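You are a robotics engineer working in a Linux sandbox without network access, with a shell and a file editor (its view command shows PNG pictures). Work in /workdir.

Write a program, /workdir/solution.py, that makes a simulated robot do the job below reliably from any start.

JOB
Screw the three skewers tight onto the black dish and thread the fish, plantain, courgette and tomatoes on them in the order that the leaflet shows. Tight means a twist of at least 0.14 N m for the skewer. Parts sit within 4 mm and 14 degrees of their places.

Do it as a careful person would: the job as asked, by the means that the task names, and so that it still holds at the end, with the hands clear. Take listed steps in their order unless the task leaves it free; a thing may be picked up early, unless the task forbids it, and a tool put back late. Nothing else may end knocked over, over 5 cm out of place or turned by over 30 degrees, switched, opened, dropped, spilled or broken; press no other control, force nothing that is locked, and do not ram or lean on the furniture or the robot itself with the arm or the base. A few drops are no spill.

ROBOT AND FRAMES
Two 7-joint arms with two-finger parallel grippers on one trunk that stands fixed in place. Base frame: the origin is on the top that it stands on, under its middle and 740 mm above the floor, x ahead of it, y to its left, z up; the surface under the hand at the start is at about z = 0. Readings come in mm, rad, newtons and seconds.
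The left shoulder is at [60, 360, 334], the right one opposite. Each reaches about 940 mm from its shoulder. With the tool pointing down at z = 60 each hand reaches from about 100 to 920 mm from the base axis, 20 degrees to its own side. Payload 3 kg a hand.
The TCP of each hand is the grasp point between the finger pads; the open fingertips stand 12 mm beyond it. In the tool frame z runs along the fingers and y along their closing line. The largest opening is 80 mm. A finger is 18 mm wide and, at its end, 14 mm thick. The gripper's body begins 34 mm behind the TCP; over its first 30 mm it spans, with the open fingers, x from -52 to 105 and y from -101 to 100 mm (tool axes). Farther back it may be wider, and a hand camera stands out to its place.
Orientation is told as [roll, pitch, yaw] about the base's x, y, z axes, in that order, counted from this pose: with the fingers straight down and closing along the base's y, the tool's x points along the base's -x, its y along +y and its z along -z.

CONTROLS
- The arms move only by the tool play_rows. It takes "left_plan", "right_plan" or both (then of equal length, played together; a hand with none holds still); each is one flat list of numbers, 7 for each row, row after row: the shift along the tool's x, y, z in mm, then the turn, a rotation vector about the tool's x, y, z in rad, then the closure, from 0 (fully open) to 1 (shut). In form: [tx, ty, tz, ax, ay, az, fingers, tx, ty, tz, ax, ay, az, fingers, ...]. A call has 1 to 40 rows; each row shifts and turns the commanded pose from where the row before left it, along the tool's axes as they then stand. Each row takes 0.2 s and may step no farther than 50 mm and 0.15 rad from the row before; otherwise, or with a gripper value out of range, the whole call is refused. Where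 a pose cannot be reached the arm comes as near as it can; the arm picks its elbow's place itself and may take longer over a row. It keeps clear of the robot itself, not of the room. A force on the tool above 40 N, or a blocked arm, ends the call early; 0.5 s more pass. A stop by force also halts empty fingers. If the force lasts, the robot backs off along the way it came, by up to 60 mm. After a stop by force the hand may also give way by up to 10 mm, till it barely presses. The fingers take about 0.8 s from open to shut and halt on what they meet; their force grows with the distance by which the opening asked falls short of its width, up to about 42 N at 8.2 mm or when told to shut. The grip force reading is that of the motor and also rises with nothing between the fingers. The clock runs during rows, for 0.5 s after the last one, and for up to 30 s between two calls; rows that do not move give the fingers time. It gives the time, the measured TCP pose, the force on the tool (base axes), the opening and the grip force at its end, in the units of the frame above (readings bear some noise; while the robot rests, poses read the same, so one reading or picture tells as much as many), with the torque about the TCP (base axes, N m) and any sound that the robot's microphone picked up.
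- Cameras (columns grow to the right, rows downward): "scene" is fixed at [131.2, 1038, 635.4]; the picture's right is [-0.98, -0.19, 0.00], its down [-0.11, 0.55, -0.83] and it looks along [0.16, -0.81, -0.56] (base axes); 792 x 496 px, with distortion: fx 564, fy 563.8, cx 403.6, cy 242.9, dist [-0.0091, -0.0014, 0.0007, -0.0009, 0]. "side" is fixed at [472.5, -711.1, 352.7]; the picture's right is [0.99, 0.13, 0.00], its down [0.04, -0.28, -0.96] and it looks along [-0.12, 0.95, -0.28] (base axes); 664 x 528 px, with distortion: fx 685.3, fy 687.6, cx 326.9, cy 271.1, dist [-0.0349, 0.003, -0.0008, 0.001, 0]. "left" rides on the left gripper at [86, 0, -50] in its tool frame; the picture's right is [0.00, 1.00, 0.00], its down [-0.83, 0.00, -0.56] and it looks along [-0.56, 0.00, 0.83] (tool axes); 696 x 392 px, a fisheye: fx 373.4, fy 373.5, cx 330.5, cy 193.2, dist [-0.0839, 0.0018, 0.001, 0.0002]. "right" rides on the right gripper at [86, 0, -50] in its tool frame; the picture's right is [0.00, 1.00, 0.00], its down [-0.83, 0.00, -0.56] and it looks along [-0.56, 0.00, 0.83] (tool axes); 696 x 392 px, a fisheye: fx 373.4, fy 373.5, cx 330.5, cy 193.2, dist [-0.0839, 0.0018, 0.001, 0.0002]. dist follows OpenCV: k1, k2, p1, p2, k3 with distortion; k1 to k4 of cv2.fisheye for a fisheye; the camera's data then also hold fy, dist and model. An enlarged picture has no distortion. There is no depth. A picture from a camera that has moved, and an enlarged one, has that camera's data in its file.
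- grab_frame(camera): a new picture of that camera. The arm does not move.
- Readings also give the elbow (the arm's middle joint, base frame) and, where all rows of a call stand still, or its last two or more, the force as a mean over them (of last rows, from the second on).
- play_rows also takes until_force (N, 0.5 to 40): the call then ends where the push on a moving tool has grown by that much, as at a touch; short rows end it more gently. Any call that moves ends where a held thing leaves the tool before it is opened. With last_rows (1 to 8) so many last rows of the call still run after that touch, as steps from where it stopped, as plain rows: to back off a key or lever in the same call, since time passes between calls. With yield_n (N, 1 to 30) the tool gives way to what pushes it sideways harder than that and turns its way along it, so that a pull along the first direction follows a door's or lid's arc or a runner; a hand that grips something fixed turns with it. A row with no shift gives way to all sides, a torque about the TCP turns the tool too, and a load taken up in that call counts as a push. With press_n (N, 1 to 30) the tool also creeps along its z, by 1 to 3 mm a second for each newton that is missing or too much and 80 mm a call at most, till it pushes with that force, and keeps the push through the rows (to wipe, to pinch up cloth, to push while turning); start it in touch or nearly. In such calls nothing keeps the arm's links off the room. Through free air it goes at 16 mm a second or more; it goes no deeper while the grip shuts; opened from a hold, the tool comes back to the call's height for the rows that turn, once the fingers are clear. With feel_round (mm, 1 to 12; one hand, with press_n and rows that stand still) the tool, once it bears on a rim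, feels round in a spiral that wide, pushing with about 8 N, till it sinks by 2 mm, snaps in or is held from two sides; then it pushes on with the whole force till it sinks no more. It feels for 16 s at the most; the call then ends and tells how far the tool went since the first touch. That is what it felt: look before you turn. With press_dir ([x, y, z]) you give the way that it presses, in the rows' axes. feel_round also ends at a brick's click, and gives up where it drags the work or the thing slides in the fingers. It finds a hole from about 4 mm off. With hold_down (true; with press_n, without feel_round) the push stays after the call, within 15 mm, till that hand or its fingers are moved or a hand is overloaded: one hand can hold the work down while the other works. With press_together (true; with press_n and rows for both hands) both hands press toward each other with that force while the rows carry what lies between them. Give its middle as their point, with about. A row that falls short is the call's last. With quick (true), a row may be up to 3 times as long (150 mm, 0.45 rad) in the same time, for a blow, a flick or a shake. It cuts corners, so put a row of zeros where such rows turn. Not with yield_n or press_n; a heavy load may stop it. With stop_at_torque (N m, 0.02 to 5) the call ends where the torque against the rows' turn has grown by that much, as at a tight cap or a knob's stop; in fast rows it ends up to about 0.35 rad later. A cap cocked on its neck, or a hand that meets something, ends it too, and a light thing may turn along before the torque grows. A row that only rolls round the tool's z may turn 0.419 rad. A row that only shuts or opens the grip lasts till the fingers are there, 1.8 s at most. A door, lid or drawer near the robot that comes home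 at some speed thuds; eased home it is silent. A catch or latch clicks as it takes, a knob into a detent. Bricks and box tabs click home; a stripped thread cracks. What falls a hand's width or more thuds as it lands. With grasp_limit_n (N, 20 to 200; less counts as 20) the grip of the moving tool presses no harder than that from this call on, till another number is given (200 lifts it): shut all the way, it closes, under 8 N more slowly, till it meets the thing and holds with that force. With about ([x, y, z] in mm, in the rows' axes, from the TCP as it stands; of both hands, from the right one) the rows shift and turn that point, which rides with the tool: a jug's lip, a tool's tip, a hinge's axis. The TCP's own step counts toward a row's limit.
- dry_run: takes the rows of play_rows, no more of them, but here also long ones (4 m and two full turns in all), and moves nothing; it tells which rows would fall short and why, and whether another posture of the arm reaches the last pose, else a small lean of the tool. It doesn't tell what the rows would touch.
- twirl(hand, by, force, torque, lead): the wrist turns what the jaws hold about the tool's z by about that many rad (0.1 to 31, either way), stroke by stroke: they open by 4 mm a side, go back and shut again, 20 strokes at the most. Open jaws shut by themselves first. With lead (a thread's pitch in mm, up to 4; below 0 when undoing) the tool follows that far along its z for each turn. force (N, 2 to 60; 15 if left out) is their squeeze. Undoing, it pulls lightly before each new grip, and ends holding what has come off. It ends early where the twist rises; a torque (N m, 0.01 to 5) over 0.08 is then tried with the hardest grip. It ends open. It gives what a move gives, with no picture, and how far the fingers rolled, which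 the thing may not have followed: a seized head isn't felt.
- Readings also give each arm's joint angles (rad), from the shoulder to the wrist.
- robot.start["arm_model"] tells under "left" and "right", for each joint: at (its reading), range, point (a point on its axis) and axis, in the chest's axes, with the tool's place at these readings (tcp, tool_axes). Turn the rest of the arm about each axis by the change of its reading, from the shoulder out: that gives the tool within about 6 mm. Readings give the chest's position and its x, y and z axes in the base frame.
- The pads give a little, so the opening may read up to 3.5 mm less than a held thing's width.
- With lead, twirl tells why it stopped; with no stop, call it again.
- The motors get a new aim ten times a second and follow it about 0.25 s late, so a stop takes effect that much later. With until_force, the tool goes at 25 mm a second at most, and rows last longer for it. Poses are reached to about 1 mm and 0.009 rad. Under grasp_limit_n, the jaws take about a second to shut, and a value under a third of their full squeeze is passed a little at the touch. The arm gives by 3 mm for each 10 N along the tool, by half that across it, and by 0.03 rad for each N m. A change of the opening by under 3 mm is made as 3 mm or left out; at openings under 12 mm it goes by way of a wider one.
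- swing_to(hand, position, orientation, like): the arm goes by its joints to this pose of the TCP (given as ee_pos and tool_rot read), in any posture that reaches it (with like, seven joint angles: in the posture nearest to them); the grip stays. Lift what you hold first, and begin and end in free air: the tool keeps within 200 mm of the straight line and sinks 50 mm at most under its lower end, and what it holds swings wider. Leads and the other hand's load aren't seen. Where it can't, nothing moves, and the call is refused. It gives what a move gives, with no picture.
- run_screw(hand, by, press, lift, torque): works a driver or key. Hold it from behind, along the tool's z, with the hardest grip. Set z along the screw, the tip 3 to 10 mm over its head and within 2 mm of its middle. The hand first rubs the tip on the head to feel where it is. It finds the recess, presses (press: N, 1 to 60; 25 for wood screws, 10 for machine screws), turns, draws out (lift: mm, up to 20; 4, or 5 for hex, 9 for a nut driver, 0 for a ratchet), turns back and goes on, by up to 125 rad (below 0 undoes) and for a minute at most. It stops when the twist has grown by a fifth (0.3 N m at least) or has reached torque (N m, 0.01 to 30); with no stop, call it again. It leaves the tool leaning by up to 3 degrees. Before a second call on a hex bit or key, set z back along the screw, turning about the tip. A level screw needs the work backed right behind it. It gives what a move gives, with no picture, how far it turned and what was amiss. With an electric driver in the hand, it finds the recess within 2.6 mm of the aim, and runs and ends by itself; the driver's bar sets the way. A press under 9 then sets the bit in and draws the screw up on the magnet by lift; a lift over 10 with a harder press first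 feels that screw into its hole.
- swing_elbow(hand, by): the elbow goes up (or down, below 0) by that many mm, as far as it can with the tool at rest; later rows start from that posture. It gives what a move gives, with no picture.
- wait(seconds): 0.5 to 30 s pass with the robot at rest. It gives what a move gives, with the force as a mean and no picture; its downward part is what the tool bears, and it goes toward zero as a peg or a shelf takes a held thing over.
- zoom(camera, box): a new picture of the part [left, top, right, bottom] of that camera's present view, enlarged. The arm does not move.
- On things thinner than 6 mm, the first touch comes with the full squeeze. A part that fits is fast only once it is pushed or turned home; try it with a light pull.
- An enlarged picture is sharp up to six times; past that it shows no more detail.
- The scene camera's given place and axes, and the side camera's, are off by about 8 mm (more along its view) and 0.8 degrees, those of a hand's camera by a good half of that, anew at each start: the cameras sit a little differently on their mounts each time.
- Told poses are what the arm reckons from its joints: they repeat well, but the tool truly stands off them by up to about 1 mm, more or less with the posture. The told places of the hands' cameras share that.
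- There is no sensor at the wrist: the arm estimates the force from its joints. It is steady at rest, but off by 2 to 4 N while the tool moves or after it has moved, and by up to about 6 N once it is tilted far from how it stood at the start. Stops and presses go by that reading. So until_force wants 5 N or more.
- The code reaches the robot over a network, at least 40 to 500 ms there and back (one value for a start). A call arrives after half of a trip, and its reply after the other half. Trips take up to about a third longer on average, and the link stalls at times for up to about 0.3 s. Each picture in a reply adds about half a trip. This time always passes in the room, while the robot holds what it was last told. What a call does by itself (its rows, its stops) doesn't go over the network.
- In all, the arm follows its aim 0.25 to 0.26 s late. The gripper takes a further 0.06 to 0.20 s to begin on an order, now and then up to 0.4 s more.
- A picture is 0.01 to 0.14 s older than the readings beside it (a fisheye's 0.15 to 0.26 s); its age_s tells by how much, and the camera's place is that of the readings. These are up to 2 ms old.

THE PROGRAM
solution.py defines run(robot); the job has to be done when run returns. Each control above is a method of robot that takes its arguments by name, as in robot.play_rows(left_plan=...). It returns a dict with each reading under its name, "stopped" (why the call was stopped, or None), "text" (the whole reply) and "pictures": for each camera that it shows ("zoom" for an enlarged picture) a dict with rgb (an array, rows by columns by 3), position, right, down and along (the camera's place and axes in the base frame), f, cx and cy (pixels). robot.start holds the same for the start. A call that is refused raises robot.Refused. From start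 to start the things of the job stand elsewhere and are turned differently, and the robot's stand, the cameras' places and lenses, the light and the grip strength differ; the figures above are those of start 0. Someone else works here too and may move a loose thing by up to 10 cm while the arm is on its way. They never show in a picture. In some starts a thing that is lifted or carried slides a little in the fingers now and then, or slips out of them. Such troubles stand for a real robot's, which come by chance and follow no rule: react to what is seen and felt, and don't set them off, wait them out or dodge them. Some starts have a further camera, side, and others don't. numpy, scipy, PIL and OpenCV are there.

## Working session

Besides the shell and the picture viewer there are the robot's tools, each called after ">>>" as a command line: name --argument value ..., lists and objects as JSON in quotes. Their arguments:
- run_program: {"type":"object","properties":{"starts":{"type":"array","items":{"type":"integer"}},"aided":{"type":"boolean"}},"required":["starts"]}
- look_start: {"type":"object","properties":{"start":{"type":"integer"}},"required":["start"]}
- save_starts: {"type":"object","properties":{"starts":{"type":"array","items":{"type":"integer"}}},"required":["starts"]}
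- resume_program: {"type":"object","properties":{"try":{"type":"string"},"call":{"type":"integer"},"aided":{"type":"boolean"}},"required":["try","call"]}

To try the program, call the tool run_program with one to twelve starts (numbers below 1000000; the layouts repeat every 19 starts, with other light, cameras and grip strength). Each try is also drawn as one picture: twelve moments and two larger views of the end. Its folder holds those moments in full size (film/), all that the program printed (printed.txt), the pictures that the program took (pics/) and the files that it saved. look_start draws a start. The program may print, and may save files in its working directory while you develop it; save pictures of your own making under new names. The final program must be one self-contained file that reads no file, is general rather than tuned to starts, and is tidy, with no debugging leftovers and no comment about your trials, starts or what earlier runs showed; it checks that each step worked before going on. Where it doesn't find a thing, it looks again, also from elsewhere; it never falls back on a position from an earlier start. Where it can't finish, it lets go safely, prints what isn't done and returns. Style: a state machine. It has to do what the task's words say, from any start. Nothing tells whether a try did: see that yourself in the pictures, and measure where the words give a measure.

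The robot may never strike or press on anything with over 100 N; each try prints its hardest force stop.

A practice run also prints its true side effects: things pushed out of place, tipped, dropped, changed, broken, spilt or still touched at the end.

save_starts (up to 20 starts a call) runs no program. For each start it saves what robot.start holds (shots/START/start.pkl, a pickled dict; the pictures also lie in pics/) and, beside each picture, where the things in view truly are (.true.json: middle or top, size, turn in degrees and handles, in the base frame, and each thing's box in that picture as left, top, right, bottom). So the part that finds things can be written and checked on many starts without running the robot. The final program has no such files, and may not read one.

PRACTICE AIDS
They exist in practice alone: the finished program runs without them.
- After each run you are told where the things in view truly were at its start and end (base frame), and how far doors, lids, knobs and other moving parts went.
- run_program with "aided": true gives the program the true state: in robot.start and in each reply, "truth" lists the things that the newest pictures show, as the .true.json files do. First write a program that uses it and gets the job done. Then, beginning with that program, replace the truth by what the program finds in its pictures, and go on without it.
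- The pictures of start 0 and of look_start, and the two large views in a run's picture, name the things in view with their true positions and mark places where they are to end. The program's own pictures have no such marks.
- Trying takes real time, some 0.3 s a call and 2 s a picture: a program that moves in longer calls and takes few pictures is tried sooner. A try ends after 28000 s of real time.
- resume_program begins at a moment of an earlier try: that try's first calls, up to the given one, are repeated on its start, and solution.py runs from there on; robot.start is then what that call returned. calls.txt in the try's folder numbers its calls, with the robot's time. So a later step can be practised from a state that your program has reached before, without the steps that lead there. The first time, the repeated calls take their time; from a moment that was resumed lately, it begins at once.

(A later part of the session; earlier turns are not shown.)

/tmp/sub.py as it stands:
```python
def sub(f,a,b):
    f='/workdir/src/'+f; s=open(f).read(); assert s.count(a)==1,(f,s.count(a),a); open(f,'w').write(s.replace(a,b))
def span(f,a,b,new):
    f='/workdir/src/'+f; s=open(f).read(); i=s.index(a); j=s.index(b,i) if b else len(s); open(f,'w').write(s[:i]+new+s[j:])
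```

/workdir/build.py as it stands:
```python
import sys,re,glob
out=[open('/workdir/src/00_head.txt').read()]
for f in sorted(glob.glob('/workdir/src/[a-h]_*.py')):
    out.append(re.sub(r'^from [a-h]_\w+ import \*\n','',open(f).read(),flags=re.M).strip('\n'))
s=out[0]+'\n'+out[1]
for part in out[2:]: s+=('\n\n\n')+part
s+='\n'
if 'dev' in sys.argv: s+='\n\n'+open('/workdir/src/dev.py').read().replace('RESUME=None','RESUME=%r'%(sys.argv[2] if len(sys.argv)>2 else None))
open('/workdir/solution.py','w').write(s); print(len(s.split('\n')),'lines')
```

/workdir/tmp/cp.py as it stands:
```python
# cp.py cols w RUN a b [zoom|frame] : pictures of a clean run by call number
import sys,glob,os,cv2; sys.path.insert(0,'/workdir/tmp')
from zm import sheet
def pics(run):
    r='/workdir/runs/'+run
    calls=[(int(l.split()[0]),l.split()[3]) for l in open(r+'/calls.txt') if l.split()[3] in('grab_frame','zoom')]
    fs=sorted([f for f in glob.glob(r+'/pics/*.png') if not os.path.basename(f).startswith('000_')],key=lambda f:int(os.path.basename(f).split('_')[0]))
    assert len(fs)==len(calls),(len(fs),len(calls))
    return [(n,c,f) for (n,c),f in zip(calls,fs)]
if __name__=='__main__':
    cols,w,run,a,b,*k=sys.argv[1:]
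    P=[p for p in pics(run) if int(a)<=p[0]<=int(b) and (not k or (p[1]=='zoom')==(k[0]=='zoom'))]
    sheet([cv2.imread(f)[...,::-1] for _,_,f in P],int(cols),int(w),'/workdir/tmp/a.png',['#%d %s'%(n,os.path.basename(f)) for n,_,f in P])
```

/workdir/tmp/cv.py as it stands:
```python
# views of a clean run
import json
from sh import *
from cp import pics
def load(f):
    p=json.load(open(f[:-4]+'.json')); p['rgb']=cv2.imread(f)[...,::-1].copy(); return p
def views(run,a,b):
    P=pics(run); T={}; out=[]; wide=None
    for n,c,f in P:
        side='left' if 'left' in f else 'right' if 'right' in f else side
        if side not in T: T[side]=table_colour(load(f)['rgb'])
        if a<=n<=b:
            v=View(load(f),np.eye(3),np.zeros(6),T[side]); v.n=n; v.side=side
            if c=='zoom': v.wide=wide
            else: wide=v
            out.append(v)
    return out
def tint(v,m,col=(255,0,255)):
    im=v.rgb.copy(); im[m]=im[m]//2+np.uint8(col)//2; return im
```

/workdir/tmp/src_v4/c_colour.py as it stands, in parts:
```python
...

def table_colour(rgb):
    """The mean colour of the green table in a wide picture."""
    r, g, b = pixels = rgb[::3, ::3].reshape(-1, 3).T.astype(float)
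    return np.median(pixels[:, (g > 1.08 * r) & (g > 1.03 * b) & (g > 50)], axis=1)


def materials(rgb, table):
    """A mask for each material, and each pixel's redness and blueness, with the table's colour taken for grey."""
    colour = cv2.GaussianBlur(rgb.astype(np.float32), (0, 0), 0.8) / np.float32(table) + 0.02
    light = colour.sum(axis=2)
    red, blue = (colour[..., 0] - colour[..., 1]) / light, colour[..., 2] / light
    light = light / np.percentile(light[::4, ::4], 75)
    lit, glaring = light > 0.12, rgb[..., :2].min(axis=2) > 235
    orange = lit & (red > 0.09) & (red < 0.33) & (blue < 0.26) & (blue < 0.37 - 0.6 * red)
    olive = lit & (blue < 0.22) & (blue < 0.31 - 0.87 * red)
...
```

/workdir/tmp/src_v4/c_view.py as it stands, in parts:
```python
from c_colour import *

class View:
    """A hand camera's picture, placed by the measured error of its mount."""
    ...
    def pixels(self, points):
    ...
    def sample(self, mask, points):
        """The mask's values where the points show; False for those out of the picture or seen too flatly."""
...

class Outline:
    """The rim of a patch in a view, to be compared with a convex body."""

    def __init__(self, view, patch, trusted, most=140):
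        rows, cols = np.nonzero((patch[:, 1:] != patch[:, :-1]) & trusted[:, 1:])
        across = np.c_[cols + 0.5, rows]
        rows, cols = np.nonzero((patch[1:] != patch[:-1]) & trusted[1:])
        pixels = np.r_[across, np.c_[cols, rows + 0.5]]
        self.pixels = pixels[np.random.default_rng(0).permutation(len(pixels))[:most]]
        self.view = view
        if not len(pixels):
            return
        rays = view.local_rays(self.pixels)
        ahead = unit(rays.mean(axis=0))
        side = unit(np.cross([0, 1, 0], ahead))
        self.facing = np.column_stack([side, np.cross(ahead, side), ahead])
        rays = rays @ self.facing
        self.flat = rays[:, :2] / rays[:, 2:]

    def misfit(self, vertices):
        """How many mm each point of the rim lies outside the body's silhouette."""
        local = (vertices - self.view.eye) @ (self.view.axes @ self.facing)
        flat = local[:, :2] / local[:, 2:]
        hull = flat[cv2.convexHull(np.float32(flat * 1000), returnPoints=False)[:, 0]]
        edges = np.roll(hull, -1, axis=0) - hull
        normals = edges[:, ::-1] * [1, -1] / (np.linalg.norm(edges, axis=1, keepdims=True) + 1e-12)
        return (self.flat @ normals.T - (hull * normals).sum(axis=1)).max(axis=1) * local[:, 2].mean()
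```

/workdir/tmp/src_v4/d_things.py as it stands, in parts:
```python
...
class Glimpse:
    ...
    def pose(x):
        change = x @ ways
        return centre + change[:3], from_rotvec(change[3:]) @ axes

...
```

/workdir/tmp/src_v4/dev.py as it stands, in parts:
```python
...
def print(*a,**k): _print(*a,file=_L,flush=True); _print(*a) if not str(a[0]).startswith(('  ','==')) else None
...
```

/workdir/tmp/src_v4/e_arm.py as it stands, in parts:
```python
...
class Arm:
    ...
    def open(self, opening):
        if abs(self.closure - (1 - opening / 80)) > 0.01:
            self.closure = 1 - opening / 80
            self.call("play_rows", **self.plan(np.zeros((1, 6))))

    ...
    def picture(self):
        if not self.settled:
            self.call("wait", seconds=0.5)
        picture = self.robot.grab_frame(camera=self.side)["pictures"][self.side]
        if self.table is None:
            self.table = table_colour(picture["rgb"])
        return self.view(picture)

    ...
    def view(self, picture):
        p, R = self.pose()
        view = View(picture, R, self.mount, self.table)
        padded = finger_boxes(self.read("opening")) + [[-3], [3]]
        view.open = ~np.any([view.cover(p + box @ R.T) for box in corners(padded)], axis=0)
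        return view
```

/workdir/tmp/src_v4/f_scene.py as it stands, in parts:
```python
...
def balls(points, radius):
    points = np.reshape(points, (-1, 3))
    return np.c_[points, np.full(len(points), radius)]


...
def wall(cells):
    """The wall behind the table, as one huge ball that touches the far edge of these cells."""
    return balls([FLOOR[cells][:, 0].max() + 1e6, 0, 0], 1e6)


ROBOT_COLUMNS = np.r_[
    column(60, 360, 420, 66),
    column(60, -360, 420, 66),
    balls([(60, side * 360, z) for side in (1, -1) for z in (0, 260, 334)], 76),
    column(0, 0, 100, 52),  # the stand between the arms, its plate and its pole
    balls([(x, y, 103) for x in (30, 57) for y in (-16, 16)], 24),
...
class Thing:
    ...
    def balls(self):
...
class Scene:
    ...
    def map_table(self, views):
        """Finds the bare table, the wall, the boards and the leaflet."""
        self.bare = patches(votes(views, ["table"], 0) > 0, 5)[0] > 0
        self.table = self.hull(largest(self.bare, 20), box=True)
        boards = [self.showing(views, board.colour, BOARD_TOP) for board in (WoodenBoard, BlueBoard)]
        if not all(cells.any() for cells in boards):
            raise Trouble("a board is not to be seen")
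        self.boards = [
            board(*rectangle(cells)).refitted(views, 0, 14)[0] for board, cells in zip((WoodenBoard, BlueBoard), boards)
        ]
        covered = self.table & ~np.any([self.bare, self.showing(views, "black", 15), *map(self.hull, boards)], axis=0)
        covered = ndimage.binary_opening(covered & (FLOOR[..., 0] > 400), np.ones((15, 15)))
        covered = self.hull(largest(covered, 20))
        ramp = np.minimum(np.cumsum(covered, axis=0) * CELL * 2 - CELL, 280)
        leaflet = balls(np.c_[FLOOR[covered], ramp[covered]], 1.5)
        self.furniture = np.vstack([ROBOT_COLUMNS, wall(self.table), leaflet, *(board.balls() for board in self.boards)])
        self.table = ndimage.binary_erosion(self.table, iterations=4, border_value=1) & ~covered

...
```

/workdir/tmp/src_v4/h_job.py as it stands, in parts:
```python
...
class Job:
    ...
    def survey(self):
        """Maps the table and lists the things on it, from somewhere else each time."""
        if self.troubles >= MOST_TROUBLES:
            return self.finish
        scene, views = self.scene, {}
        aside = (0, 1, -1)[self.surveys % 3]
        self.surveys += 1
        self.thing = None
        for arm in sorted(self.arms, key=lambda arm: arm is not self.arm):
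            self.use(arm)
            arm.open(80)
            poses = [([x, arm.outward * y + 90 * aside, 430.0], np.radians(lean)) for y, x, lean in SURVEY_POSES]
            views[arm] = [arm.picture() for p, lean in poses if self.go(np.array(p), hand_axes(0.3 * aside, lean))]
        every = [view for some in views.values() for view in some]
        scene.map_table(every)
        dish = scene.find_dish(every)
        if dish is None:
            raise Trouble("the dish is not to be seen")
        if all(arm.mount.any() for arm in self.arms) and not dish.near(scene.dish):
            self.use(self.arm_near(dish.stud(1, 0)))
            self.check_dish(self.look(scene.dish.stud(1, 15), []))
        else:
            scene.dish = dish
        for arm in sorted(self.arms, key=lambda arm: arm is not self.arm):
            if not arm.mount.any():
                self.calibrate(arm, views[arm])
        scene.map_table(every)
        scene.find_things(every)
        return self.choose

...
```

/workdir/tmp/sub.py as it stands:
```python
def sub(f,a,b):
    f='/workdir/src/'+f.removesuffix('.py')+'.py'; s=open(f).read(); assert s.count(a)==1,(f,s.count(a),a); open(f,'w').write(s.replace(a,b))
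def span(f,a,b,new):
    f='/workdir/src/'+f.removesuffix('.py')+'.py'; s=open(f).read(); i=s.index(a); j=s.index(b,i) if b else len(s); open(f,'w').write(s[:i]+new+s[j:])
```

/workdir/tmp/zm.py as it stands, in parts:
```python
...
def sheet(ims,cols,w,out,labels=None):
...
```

```bash
cd /workdir/tmp; export OMP_NUM_THREADS=1; cat > q3.py <<'E'
from cv import *
import os
def new(v):
    places=np.mgrid[120:620:16,-600:600:16,0:1].reshape(3,-1).T
    places=places[v.sample(v.open,places)]
    u,w=v.pixels(places).round().astype(int).T
    colours=cv2.blur(v.rgb,(3,3))[w,u]+1.0
    hues=colours/colours.sum(axis=1,keepdims=True)
    alike=distance.cdist(hues,hues)<0.015
    best=alike.sum(axis=1).argmax()
    return np.median(colours[alike[best]],axis=0)-1, alike[best].mean(), len(places)
rows=[]
for n in list(range(20))+list(range(1000,1100))+[-173]:
    for side in ('left','right'):
        f='/workdir/shots/%d/pics/000_%s.png'%(n,side) if n>=0 else '/workdir/runs/074_start173/pics/000_%s.png'%side
        p=load(f); v=View(p,np.eye(3),np.zeros(6),np.array([100.,100,100]))
        t,share,cnt=new(v)
        g=p['rgb'][...,1].astype(np.float32); d=g-cv2.GaussianBlur(g,(0,0),1.5)
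        noise=np.median(abs(d[g>20]))*1.48; 
        a=np.abs(cv2.Laplacian(cv2.GaussianBlur(g,(0,0),0.7),5)); b=np.abs(cv2.Laplacian(cv2.GaussianBlur(g,(0,0),2),5))
        sharp=np.percentile(a[:,20:600],99.5)/np.percentile(b[:,20:600],99.5)
        rows.append((n,side,t[1]/t[0],t[1]/t[2],t[1],noise,sharp,np.percentile(p['rgb'][:,20:600].min(axis=2),0.5),(p['rgb'].max(axis=2)>250).mean(),share))
A=np.array([r[2:] for r in rows])
for i,name in enumerate('g/r g/b g noise sharp dark clip share'.split()):
    o=np.argsort(A[:,i]); print(name,np.percentile(A[:,i],[5,50,95]),'low',[(rows[k][0],rows[k][1][0],round(float(A[k,i]),2)) for k in o[:4]],'high',[(rows[k][0],rows[k][1][0],round(float(A[k,i]),2)) for k in o[-4:]])
pickle.dump(rows,open('cams.pkl','wb'))
E
python q3.py
```

```text
g/r [1.13 1.21 1.29] low [(1050, 'l', 0.94), (1040, 'l', 0.95), (1010, 'l', 0.98), (1067, 'l', 0.98)] high [(1062, 'r', 1.35), (11, 'l', 1.4), (10, 'l', 1.48), (1030, 'r', 1.52)]
g/b [1.19 1.27 1.37] low [(1030, 'r', 1.09), (1056, 'l', 1.1), (1010, 'l', 1.11), (1067, 'l', 1.11)] high [(1013, 'r', 1.39), (1074, 'l', 1.4), (1072, 'l', 1.41), (1083, 'r', 1.44)]
g [119.   142.   174.95] low [(1001, 'r', 84.0), (1080, 'r', 99.0), (1033, 'l', 102.0), (1058, 'l', 107.0)] high [(1095, 'l', 191.0), (1047, 'l', 191.0), (1034, 'r', 193.0), (1050, 'l', 212.0)]
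noise [1.07 1.66 2.72] low [(1040, 'r', 0.92), (1089, 'r', 0.94), (1030, 'r', 0.96), (1084, 'r', 0.96)] high [(16, 'l', 2.95), (1077, 'r', 2.97), (1045, 'l', 3.17), (1092, 'l', 3.28)]
sharp [2.96 3.83 4.76] low [(1020, 'r', 2.61), (1038, 'r', 2.62), (1036, 'r', 2.77), (1067, 'r', 2.77)] high [(1004, 'l', 5.0), (1074, 'l', 5.07), (1032, 'l', 5.09), (13, 'r', 5.28)]
dark [12.   19.   26.95] low [(1040, 'l', 8.0), (1010, 'l', 9.0), (1001, 'r', 9.0), (1051, 'r', 9.0)] high [(1093, 'r', 31.0), (1058, 'r', 33.0), (1066, 'l', 33.0), (1047, 'l', 34.0)]
clip [0. 0. 0.] low [(0, 'l', 0.0), (0, 'r', 0.0), (3, 'r', 0.0), (2, 'l', 0.0)] high [(1034, 'r', 0.01), (1066, 'l', 0.01), (1004, 'l', 0.02), (-173, 'l', 0.02)]
share [0.43 0.59 0.84] low [(1058, 'l', 0.34), (1001, 'l', 0.35), (1096, 'l', 0.35), (19, 'l', 0.36)] high [(1075, 'r', 0.91), (1021, 'r', 0.92), (1016, 'r', 0.93), (1023, 'r', 0.93)]
```

```bash
cd /workdir/tmp; export OMP_NUM_THREADS=1; cat > q4.py <<'E'
from cv import *
L=[(1050,'left'),(1040,'left'),(1010,'left'),(1067,'left'),(1062,'right'),(11,'left'),(10,'left'),(1030,'right'),(1056,'left'),(1083,'right'),(1001,'right'),(1080,'right'),(1034,'right'),(1004,'left'),(1020,'right'),(1092,'left')]
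sheet([load('/workdir/shots/%d/pics/000_%s.png'%l)['rgb'] for l in L],4,400,'/workdir/tmp/a.png',['%d %s'%l for l in L])
rows=pickle.load(open('cams.pkl','rb')); print([(r[0],r[1][0],round(float(r[2]),2),round(float(r[3]),2)) for r in sorted(rows,key=lambda r:r[2])[:14]])
E
python q4.py
```

```text
[(1050, 'l', 0.94, 1.13), (1040, 'l', 0.95, 1.16), (1010, 'l', 0.98, 1.11), (1067, 'l', 0.98, 1.11), (1056, 'l', 0.99, 1.1), (-173, 'l', 1.04, 1.38), (1083, 'r', 1.09, 1.44), (1070, 'l', 1.11, 1.38), (1019, 'l', 1.12, 1.34), (1084, 'l', 1.13, 1.36), (8, 'l', 1.13, 1.32), (1036, 'r', 1.13, 1.28), (1079, 'r', 1.13, 1.37), (1069, 'r', 1.13, 1.32)]
```

View /workdir/tmp/a.png

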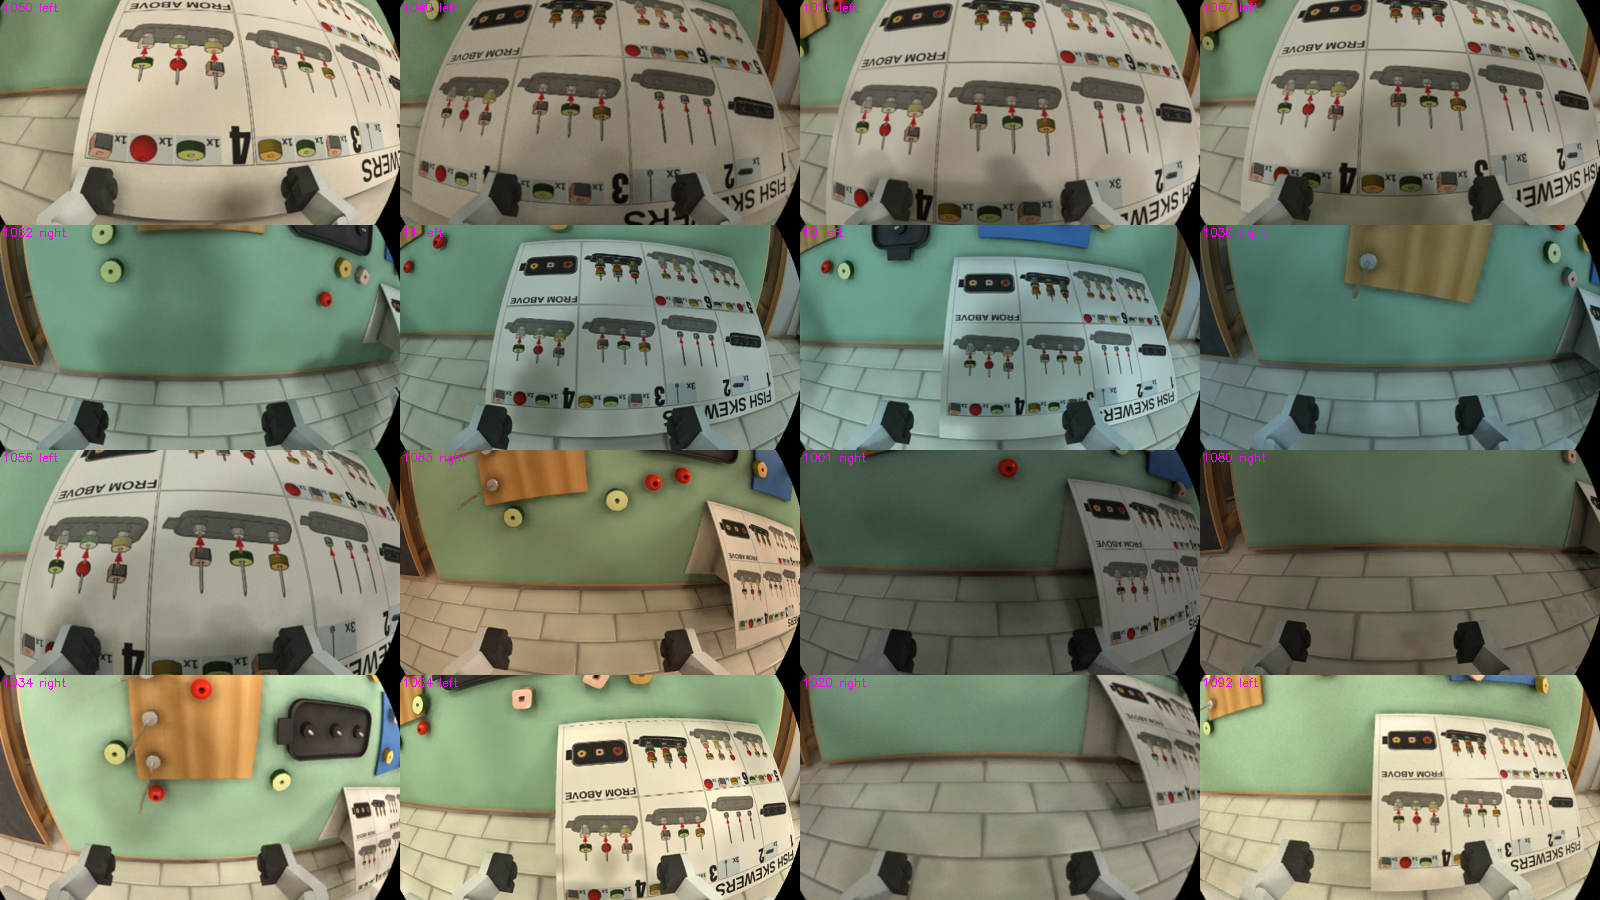

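```bash
cd /workdir/tmp; export OMP_NUM_THREADS=1; cat > p1.py <<'E'
from sub import *
span('c_colour','def table_colour','def materials','')
sub('c_view','''class Outline:''','''def table_colour(view):
    """The colour that a wide view shows most of on the ground in front of the robot."""
    places = np.mgrid[120:580:16, -600:600:16, 0:1].reshape(3, -1).T
    u, v = view.pixels(places[view.sample(view.open, places)]).round().astype(int).T
    colours = cv2.blur(view.rgb, (3, 3))[v, u] + 0.1
    hues = colours / colours.sum(axis=1, keepdims=True)
    alike = distance.cdist(hues, hues) < 0.02
    return np.median(colours[alike[alike.sum(axis=1).argmax()]], axis=0)


class Outline:''')
sub('e_arm','self.table = table_colour(picture["rgb"])','self.table = table_colour(View(picture, self.pose()[1], self.mount, np.ones(3)))')
sub('h_job','''            arm.open(80)
            poses =''','''            arm.open(80)
            arm.table = arm.table if arm.mount.any() else None
            poses =''')
sub('f_scene','''        self.furniture = np.vstack([ROBOT_COLUMNS, wall(self.table), leaflet, *(board.balls() for board in self.boards)])''','''        self.furniture = np.vstack([ROBOT_COLUMNS, wall(self.table), leaflet, *(slab.balls() for slab in self.boards)])''')
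E
python p1.py; sed -i "s/T\[side\]=table_colour(load(f)\['rgb'\])/T[side]=table_colour(View(load(f),np.eye(3),np.zeros(6),np.ones(3)))/" cv.py
cat > q5.py <<'E'
from cv import *
import os
def oldc(rgb):
    r, g, b = pixels = rgb[::3, ::3].reshape(-1, 3).T.astype(float)
    return np.median(pixels[:, (g > 1.08 * r) & (g > 1.03 * b) & (g > 50)], axis=1)
def rb(c): c=np.array(c,float); return (c[0]-c[1])/c.sum(),c[2]/c.sum()
out=[]
for r in sorted(glob.glob('/workdir/runs/0[67]*')):
    if not os.path.exists(r+'/pics'): continue
    for side in ('left','right'):
        fs=sorted((f for f in glob.glob(r+'/pics/*_%s.png'%side) if '/000_' not in f),key=lambda f:int(os.path.basename(f).split('_')[0]))
        fs=[f for f in fs if int(os.path.basename(f).split('_')[0])<40][:4]
        if len(fs)<4 or load(fs[0])['position'][2]<400: continue
        old=oldc(load(fs[0])['rgb']); e=[rb(table_colour(View(load(f),np.eye(3),np.zeros(6),np.ones(3)))/old) for f in fs]
        e=np.array(e)-[0,1/3]; out.append(e)
        if abs(e).max()>0.02: print(os.path.basename(r),side,e.round(3).tolist())
out=np.array(out); print(len(out),np.median(out,axis=0).round(4).tolist(),np.percentile(abs(out),95,axis=0).round(3).tolist())
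E
python q5.py; cd ..; python build.py dev; cat tmp/e_far.py; cat tmp/ev.py
```

```text
074_start173 left [[0.131, 0.004], [0.128, 0.003], [0.13, -0.0], [0.131, 0.003]]
86 [[-0.0006, -0.0003], [-0.0023, -0.0011], [-0.0017, -0.002], [0.001, -0.0004]] [[0.005, 0.003], [0.006, 0.004], [0.007, 0.006], [0.006, 0.004]]
2229 lines

import random as _random
_rng=_random.Random(_t.time_ns()); DROP=dict(p=0.5,sk=0.6,phase=None); PHASES='eeeeeeabcd'
def _drop(s,what):
    s.arm.open(min(80,s.held.breadth()+9)); s.arm.call('wait',seconds=1); DROP['phase']=None
    if D['truth']: D['robot'].grab_frame(camera='scene')
    log('DROP',what,s.held.kind.name,'at',s.held_pose()[0].round()); raise Trouble('dropped on purpose')
_wd=Job.withdraw
def _withdraw(s):
    if D['state']=='pick' and s.held and _sys._getframe(1).f_code.co_name=='pick':
        first=not D.get('dropped'); DROP['phase']=None
        if first and s.post and _rng.random()<DROP['sk' if s.held.kind is SKEWER else 'p']:
            D['dropped']=True; DROP['phase']=ph=_rng.choice(PHASES); d=s.descent
            if ph=='a': s.arm.move(d.p+_rng.uniform(0.15,1)*(d.ready-d.p),d.R,12); _drop(s,ph)
            if ph=='b': s.arm.move(d.ready,d.R,12); s.arm.move(d.ready+_rng.random()*(d.top-d.ready),d.R); _drop(s,ph)
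    return _wd(s)
Job.withdraw=_withdraw
_beg2=Job.begin
def _begin2(s,ds):
    p0,R0=s.arm.aim; r=_beg2(s,ds)
    if D['state']=='carry' and DROP['phase']=='e':
        DROP['phase']=None; s.descent=None; sc=s.scene; O=sc.obstacles(s.thing)
        inner=ndimage.binary_erosion(sc.bare&sc.table,iterations=6); zone=inner&~ndimage.binary_erosion(ndimage.binary_fill_holes(inner),iterations=22)
        for _ in range(14):
            P=FLOOR[zone&((FLOOR[...,0]>520) if _rng.random()<0.5 else (abs(FLOOR[...,1])<470))]; spot=P[_rng.randrange(len(P))]
            if _beg2(s,itertools.islice(usable(set_downs(s.arm,s.held,spot,[(s.thing.axes,0)]),O),2)):
                d=s.descent; s.arm.move(d.p+_rng.uniform(0.2,0.8)*(d.ready-d.p),d.R); _drop(s,'e')
        raise Trouble('dropped on purpose: no spot')
    if r and D['state']=='carry' and DROP['phase']:
        d=s.descent; u=_rng.random()
        if DROP['phase']=='c':
            s.descent=None; s.go(p0+u*(d.top-p0),R0@from_rotvec(u*rotvec(R0.T@d.R))); _drop(s,'c')
        s.arm.move(d.top+u*(d.ready-d.top),d.R); _drop(s,'d')
    return r
Job.begin=_begin2
_po=Scene.put_on
def _put_on(s,post,thing):
    j=D['job']
    if D.get('dropped'): log('RECOVERED',thing.kind.name,'troubles',j.troubles)
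    D['dropped']=False; j.troubles=0; _po(s,post,thing)
Scene.put_on=_put_on
MOST_TROUBLES=8
_print2=print
def print(*a,**k):
    if 'dropped on purpose' in str(a[0]) or 'is not on its post' in str(a[0]): _print(*a,file=_L,flush=True)
    else: _print2(*a,**k)
# ev.py GLOB : unusual events of dev runs
import glob,sys,re
for f in sorted(glob.glob('/workdir/runs/'+sys.argv[1]+'/log.txt')):
    L=open(f).read().split('\n'); st=[]; ev=[]
    for l in L:
        m=re.match(r'== #(\d+) t=\d+ cpu=\d+ (\w+) \w+ (?:\(\'(\w+))?',l)
        if m:
            n=m[1]; st.append(m[2])
            if m[2] in('set_down','straighten','make_room','miss','recover') or m[2]=='survey' and int(n)>5 or m[2]=='locate' and st[-2]=='pick' or m[2]=='carry' and st[-2]=='align': ev.append('%s:%s(%s)'%(n,m[2],(m[3] or '')[:4]))
        if re.search(r'leant|blocked|passed its limit|thud|REFUSED|POSTURE|DRY|press_n',l): ev.append('%s:!%s'%(n,re.search(r'leant|blocked|passed its limit|thud|REFUSED|POSTURE|DRY|press_n',l)[0]))
        if l.startswith('   depth') and 'STOP' in l and float(l.split()[1])<4: ev.append(n+':probe')
    print(f[14:-8],' '.join(ev))
```

>>> run_program --starts '[173,1083,1030,1001,1034,1004]' --aided true

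```text
start 173: the program ran to its end; ended at 1536 s after 1017 calls; force stops 0; side effects: none; picture: runs/080_start173/film.png
truly, at the start (base frame, mm): skewer dish middle [355.0, -92.0, 15.0], turned -89.0 degrees; plantain slice middle [459.0, 296.0, 11.0], turned 58.0 degrees; fish chunk middle [329.0, 205.0, 25.0], turned -153.0 degrees; courgette slice middle [427.0, -544.0, 9.0], turned 116.0 degrees; cherry tomato middle [487.0, -375.0, 26.0], turned 80.0 degrees; courgette slice middle [186.0, -401.0, 9.0], turned -113.0 degrees; cherry tomato middle [498.0, -488.0, 14.0], turned -172.0 degrees; plantain slice middle [526.0, -137.0, 11.0], turned 52.0 degrees; fish chunk middle [481.0, 37.0, 17.0], turned 20.0 degrees; fish chunk middle [456.0, -81.0, 13.0], turned 154.0 degrees; courgette slice middle [227.0, -103.0, 9.0], turned 160.0 degrees; cherry tomato middle [503.0, -230.0, 14.0], turned 117.0 degrees; plantain slice middle [228.0, -18.0, 11.0], turned -52.0 degrees; skewer middle [285.0, -455.0, 85.0], turned -99.0 degrees; skewer middle [359.0, -467.0, 85.0], turned -99.0 degrees; skewer middle [433.0, -479.0, 85.0], turned -99.0 degrees
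truly, at the end (base frame, mm): skewer dish middle [358.0, -90.0, 15.0], turned -89.0 degrees; plantain slice middle [359.0, -152.0, 117.0], turned -164.0 degrees; fish chunk middle [357.0, -77.0, 115.0], turned -91.0 degrees; courgette slice middle [359.0, -153.0, 70.0], turned -111.0 degrees; cherry tomato middle [357.0, -3.0, 113.0], turned 132.0 degrees; courgette slice middle [357.0, -2.0, 91.0], turned 58.0 degrees; cherry tomato middle [357.0, -78.0, 67.0], turned -112.0 degrees; plantain slice middle [357.0, -3.0, 47.0], turned -18.0 degrees; fish chunk middle [357.0, -3.0, 70.0], turned -90.0 degrees; fish chunk middle [359.0, -152.0, 49.0], turned -90.0 degrees; courgette slice middle [357.0, -78.0, 45.0], turned -168.0 degrees; cherry tomato middle [359.0, -153.0, 92.0], turned 142.0 degrees; plantain slice middle [358.0, -77.0, 92.0], turned -89.0 degrees; skewer middle [359.0, -152.0, 91.0], turned -68.0 degrees; skewer middle [357.0, -2.0, 91.0], turned -24.0 degrees; skewer middle [358.0, -77.0, 91.0], turned -24.0 degrees
carry: stopped (left hand): the held thing left the tool; the commanded pose is now the measured one
inspect: the plantain is not on its post
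pick: stopped in row 4 (left hand): the held thing left the tool; the commanded pose is now the measured one
inspect: the plantain is not on its post

start 1083: the program ran to its end; ended at 1336 s after 796 calls; force stops 0; side effects: none; picture: runs/080_start1083/film.png
truly, at the start (base frame, mm): skewer dish middle [351.0, 189.0, 15.0], turned -87.0 degrees; plantain slice middle [210.0, 182.0, 11.0], turned -19.0 degrees; fish chunk middle [332.0, 566.0, 25.0], turned -36.0 degrees; courgette slice middle [547.0, -141.0, 9.0], turned 56.0 degrees; cherry tomato middle [177.0, -16.0, 14.0], turned -35.0 degrees; courgette slice middle [250.0, -138.0, 9.0], turned 88.0 degrees; cherry tomato middle [476.0, 126.0, 14.0], turned -15.0 degrees; plantain slice middle [180.0, 246.0, 11.0], turned 16.0 degrees; fish chunk middle [225.0, 442.0, 25.0], turned -53.0 degrees; fish chunk middle [210.0, 583.0, 25.0], turned -78.0 degrees; courgette slice middle [516.0, 60.0, 9.0], turned 60.0 degrees; cherry tomato middle [455.0, 185.0, 14.0], turned 117.0 degrees; plantain slice middle [388.0, 398.0, 23.0], turned -11.0 degrees; skewer middle [322.0, -184.0, 85.0], turned -85.0 degrees; skewer middle [396.0, -178.0, 85.0], turned -85.0 degrees; skewer middle [471.0, -172.0, 85.0], turned -85.0 degrees
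truly, at the end (base frame, mm): skewer dish middle [351.0, 186.0, 15.0], turned -87.0 degrees; plantain slice middle [351.0, 198.0, 92.0], turned -16.0 degrees; fish chunk middle [354.0, 124.0, 49.0], turned -91.0 degrees; courgette slice middle [347.0, 273.0, 91.0], turned 97.0 degrees; cherry tomato middle [347.0, 273.0, 113.0], turned 42.0 degrees; courgette slice middle [354.0, 123.0, 70.0], turned 44.0 degrees; cherry tomato middle [354.0, 124.0, 92.0], turned -20.0 degrees; plantain slice middle [353.0, 124.0, 117.0], turned -14.0 degrees; fish chunk middle [351.0, 198.0, 115.0], turned -88.0 degrees; fish chunk middle [347.0, 273.0, 70.0], turned -82.0 degrees; courgette slice middle [350.0, 199.0, 45.0], turned 60.0 degrees; cherry tomato middle [350.0, 199.0, 67.0], turned 16.0 degrees; plantain slice middle [347.0, 273.0, 47.0], turned -90.0 degrees; skewer middle [351.0, 198.0, 91.0], turned -54.0 degrees; skewer middle [347.0, 273.0, 91.0], turned 66.0 degrees; skewer middle [354.0, 124.0, 91.0], turned -54.0 degrees

start 1030: the program ran to its end; ended at 1416 s after 816 calls; force stops 0; side effects: none; picture: runs/080_start1030/film.png
truly, at the start (base frame, mm): skewer dish middle [191.0, 86.0, 15.0], turned -3.0 degrees; plantain slice middle [206.0, 261.0, 11.0], turned -108.0 degrees; fish chunk middle [321.0, 277.0, 25.0], turned -86.0 degrees; courgette slice middle [273.0, -341.0, 9.0], turned 156.0 degrees; cherry tomato middle [192.0, -48.0, 14.0], turned 111.0 degrees; courgette slice middle [404.0, -11.0, 9.0], turned 3.0 degrees; cherry tomato middle [408.0, -198.0, 26.0], turned -86.0 degrees; plantain slice middle [406.0, 186.0, 11.0], turned 122.0 degrees; fish chunk middle [425.0, 430.0, 25.0], turned 82.0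 degrees; fish chunk middle [502.0, 139.0, 13.0], turned -41.0 degrees; courgette slice middle [463.0, 68.0, 9.0], turned -133.0 degrees; cherry tomato middle [397.0, 74.0, 14.0], turned 87.0 degrees; plantain slice middle [320.0, 508.0, 11.0], turned -162.0 degrees; skewer middle [368.0, -241.0, 85.0], turned -99.0 degrees; skewer middle [442.0, -253.0, 85.0], turned -99.0 degrees; skewer middle [516.0, -266.0, 85.0], turned -99.0 degrees
truly, at the end (base frame, mm): skewer dish middle [191.0, 77.0, 15.0], turned -6.0 degrees; plantain slice middle [105.0, 85.0, 47.0], turned -6.0 degrees; fish chunk middle [178.0, 78.0, 115.0], turned -8.0 degrees; courgette slice middle [105.0, 85.0, 91.0], turned -123.0 degrees; cherry tomato middle [179.0, 79.0, 67.0], turned 133.0 degrees; courgette slice middle [179.0, 77.0, 45.0], turned 6.0 degrees; cherry tomato middle [104.0, 85.0, 113.0], turned -103.0 degrees; plantain slice middle [179.0, 79.0, 92.0], turned 66.0 degrees; fish chunk middle [253.0, 70.0, 49.0], turned -9.0 degrees; fish chunk middle [105.0, 85.0, 70.0], turned -7.0 degrees; courgette slice middle [254.0, 70.0, 70.0], turned 157.0 degrees; cherry tomato middle [253.0, 71.0, 92.0], turned 75.0 degrees; plantain slice middle [254.0, 70.0, 117.0], turned 138.0 degrees; skewer middle [254.0, 71.0, 91.0], turned -61.0 degrees; skewer middle [104.0, 85.0, 91.0], turned -29.0 degrees; skewer middle [179.0, 78.0, 91.0], turned -60.0 degrees

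start 1001: the program ran to its end; ended at 1315 s after 874 calls; force stops 0; side effects: none; picture: runs/080_start1001/film.png
truly, at the start (base frame, mm): skewer dish middle [335.0, 188.0, 15.0], turned -90.0 degrees; plantain slice middle [222.0, 345.0, 11.0], turned -75.0 degrees; fish chunk middle [225.0, 266.0, 13.0], turned 64.0 degrees; courgette slice middle [371.0, -35.0, 21.0], turned 136.0 degrees; cherry tomato middle [524.0, 79.0, 14.0], turned 117.0 degrees; courgette slice middle [361.0, -207.0, 9.0], turned 90.0 degrees; cherry tomato middle [190.0, -21.0, 14.0], turned -114.0 degrees; plantain slice middle [187.0, 417.0, 11.0], turned 112.0 degrees; fish chunk middle [422.0, 353.0, 18.0], turned -168.0 degrees; fish chunk middle [494.0, 502.0, 19.0], turned 7.0 degrees; courgette slice middle [448.0, 285.0, 9.0], turned 139.0 degrees; cherry tomato middle [185.0, -165.0, 14.0], turned 172.0 degrees; plantain slice middle [203.0, 567.0, 11.0], turned 116.0 degrees; skewer middle [280.0, -145.0, 85.0], turned -90.0 degrees; skewer middle [355.0, -145.0, 85.0], turned -90.0 degrees; skewer middle [430.0, -145.0, 85.0], turned -90.0 degrees
truly, at the end (base frame, mm): skewer dish middle [339.0, 187.0, 15.0], turned -90.0 degrees; plantain slice middle [339.0, 200.0, 92.0], turned 54.0 degrees; fish chunk middle [339.0, 200.0, 115.0], turned -92.0 degrees; courgette slice middle [339.0, 124.0, 70.0], turned 146.0 degrees; cherry tomato middle [339.0, 200.0, 67.0], turned 117.0 degrees; courgette slice middle [338.0, 275.0, 91.0], turned 59.0 degrees; cherry tomato middle [338.0, 125.0, 92.0], turned -98.0 degrees; plantain slice middle [340.0, 125.0, 117.0], turned -19.0 degrees; fish chunk middle [339.0, 274.0, 70.0], turned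 -92.0 degrees; fish chunk middle [340.0, 124.0, 49.0], turned -96.0 degrees; courgette slice middle [339.0, 200.0, 45.0], turned 118.0 degrees; cherry tomato middle [339.0, 274.0, 113.0], turned 53.0 degrees; plantain slice middle [338.0, 275.0, 47.0], turned 133.0 degrees; skewer middle [339.0, 275.0, 91.0], turned 58.0 degrees; skewer middle [339.0, 200.0, 91.0], turned -63.0 degrees; skewer middle [339.0, 125.0, 91.0], turned -78.0 degrees

start 1034: the program ran to its end; ended at 1482 s after 864 calls; force stops 0; side effects: none; picture: runs/080_start1034/film.png
truly, at the start (base frame, mm): skewer dish middle [362.0, -108.0, 15.0], turned -84.0 degrees; plantain slice middle [197.0, 13.0, 11.0], turned 159.0 degrees; fish chunk middle [166.0, 286.0, 13.0], turned -40.0 degrees; courgette slice middle [418.0, -515.0, 9.0], turned 65.0 degrees; cherry tomato middle [311.0, -368.0, 26.0], turned -125.0 degrees; courgette slice middle [193.0, -447.0, 9.0], turned 138.0 degrees; cherry tomato middle [503.0, -448.0, 14.0], turned 64.0 degrees; plantain slice middle [389.0, 141.0, 23.0], turned -166.0 degrees; fish chunk middle [274.0, 126.0, 25.0], turned 3.0 degrees; fish chunk middle [402.0, 296.0, 25.0], turned -39.0 degrees; courgette slice middle [479.0, -207.0, 9.0], turned 174.0 degrees; cherry tomato middle [182.0, -353.0, 14.0], turned -61.0 degrees; plantain slice middle [181.0, 164.0, 11.0], turned 131.0 degrees; skewer middle [280.0, -445.0, 85.0], turned -90.0 degrees; skewer middle [355.0, -445.0, 85.0], turned -90.0 degrees; skewer middle [430.0, -445.0, 85.0], turned -90.0 degrees
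truly, at the end (base frame, mm): skewer dish middle [362.0, -107.0, 15.0], turned -85.0 degrees; plantain slice middle [362.0, -94.0, 92.0], turned -14.0 degrees; fish chunk middle [361.0, -94.0, 115.0], turned -84.0 degrees; courgette slice middle [368.0, -170.0, 70.0], turned -179.0 degrees; cherry tomato middle [369.0, -169.0, 92.0], turned -156.0 degrees; courgette slice middle [354.0, -21.0, 91.0], turned -91.0 degrees; cherry tomato middle [362.0, -94.0, 67.0], turned 97.0 degrees; plantain slice middle [354.0, -20.0, 47.0], turned -156.0 degrees; fish chunk middle [368.0, -169.0, 49.0], turned -83.0 degrees; fish chunk middle [355.0, -20.0, 70.0], turned -85.0 degrees; courgette slice middle [362.0, -95.0, 45.0], turned -161.0 degrees; cherry tomato middle [354.0, -20.0, 113.0], turned -108.0 degrees; plantain slice middle [368.0, -169.0, 117.0], turned 62.0 degrees; skewer middle [368.0, -170.0, 91.0], turned -102.0 degrees; skewer middle [354.0, -20.0, 91.0], turned -27.0 degrees; skewer middle [361.0, -95.0, 91.0], turned -43.0 degrees

start 1004: the program ran to its end; ended at 2454 s after 1689 calls; force stops 0; side effects: grill tomato0 broken; picture: runs/080_start1004/film.png
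truly, at the start (base frame, mm): skewer dish middle [377.0, 2.0, 15.0], turned -88.0 degrees; plantain slice middle [329.0, 234.0, 23.0], turned 174.0 degrees; fish chunk middle [481.0, 71.0, 13.0], turned 177.0 degrees; courgette slice middle [516.0, -331.0, 9.0], turned 167.0 degrees; cherry tomato middle [207.0, -205.0, 14.0], turned 111.0 degrees; courgette slice middle [463.0, -433.0, 9.0], turned -108.0 degrees; cherry tomato middle [500.0, -184.0, 14.0], turned -174.0 degrees; plantain slice middle [181.0, 88.0, 11.0], turned -6.0 degrees; fish chunk middle [223.0, 169.0, 25.0], turned 141.0 degrees; fish chunk middle [451.0, 186.0, 13.0], turned -119.0 degrees; courgette slice middle [443.0, -174.0, 21.0], turned -4.0 degrees; cherry tomato middle [352.0, -200.0, 26.0], turned 17.0 degrees; plantain slice middle [439.0, 252.0, 18.0], turned 62.0 degrees; skewer middle [280.0, -345.0, 85.0], turned -90.0 degrees; skewer middle [355.0, -345.0, 85.0], turned -90.0 degrees; skewer middle [430.0, -345.0, 85.0], turned -90.0 degrees
truly, at the end (base frame, mm): skewer dish middle [376.0, 5.0, 15.0], turned -88.0 degrees; plantain slice middle [378.0, -58.0, 117.0], turned 53.0 degrees; fish chunk middle [378.0, -58.0, 49.0], turned -81.0 degrees; courgette slice middle [374.0, 93.0, 91.0], turned -129.0 degrees; cherry tomato middle [243.0, 30.0, 14.0], turned 8.0 degrees; courgette slice middle [378.0, -57.0, 70.0], turned -16.0 degrees; cherry tomato middle [375.0, 17.0, 67.0], turned -145.0 degrees; plantain slice middle [373.0, 92.0, 47.0], turned -13.0 degrees; fish chunk middle [373.0, 91.0, 70.0], turned -97.0 degrees; fish chunk middle [376.0, 17.0, 115.0], turned -89.0 degrees; courgette slice middle [375.0, 17.0, 45.0], turned 34.0 degrees; cherry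 tomato middle [377.0, -57.0, 92.0], turned 39.0 degrees; plantain slice middle [376.0, 17.0, 92.0], turned -159.0 degrees; skewer middle [378.0, -58.0, 91.0], turned -135.0 degrees; skewer middle [373.0, 92.0, 91.0], turned 76.0 degrees; skewer middle [376.0, 17.0, 91.0], turned -30.0 degrees
carry: the tomato has slipped out of the fingers
inspect: the tomato is not on its post
carry: the tomato has slipped out of the fingers
inspect: the tomato is not on its post
carry: the tomato has slipped out of the fingers
inspect: the tomato is not on its post
carry: the tomato has slipped out of the fingers
inspect: the tomato is not on its post
carry: the tomato has slipped out of the fingers
inspect: the tomato is not on its post
carry: the tomato has slipped out of the fingers
inspect: the tomato is not on its post
align: the tomato has slipped out of the fingers
inspect: the tomato is not on its post
align: the tomato has slipped out of the fingers
inspect: the tomato is not on its post
carry: the tomato has slipped out of the fingers
inspect: the tomato is not on its post
carry: the tomato has slipped out of the fingers
inspect: the tomato is not on its post
inspect: the tomato is not on its post
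Not done: skewer 1 lacks tomato.
```

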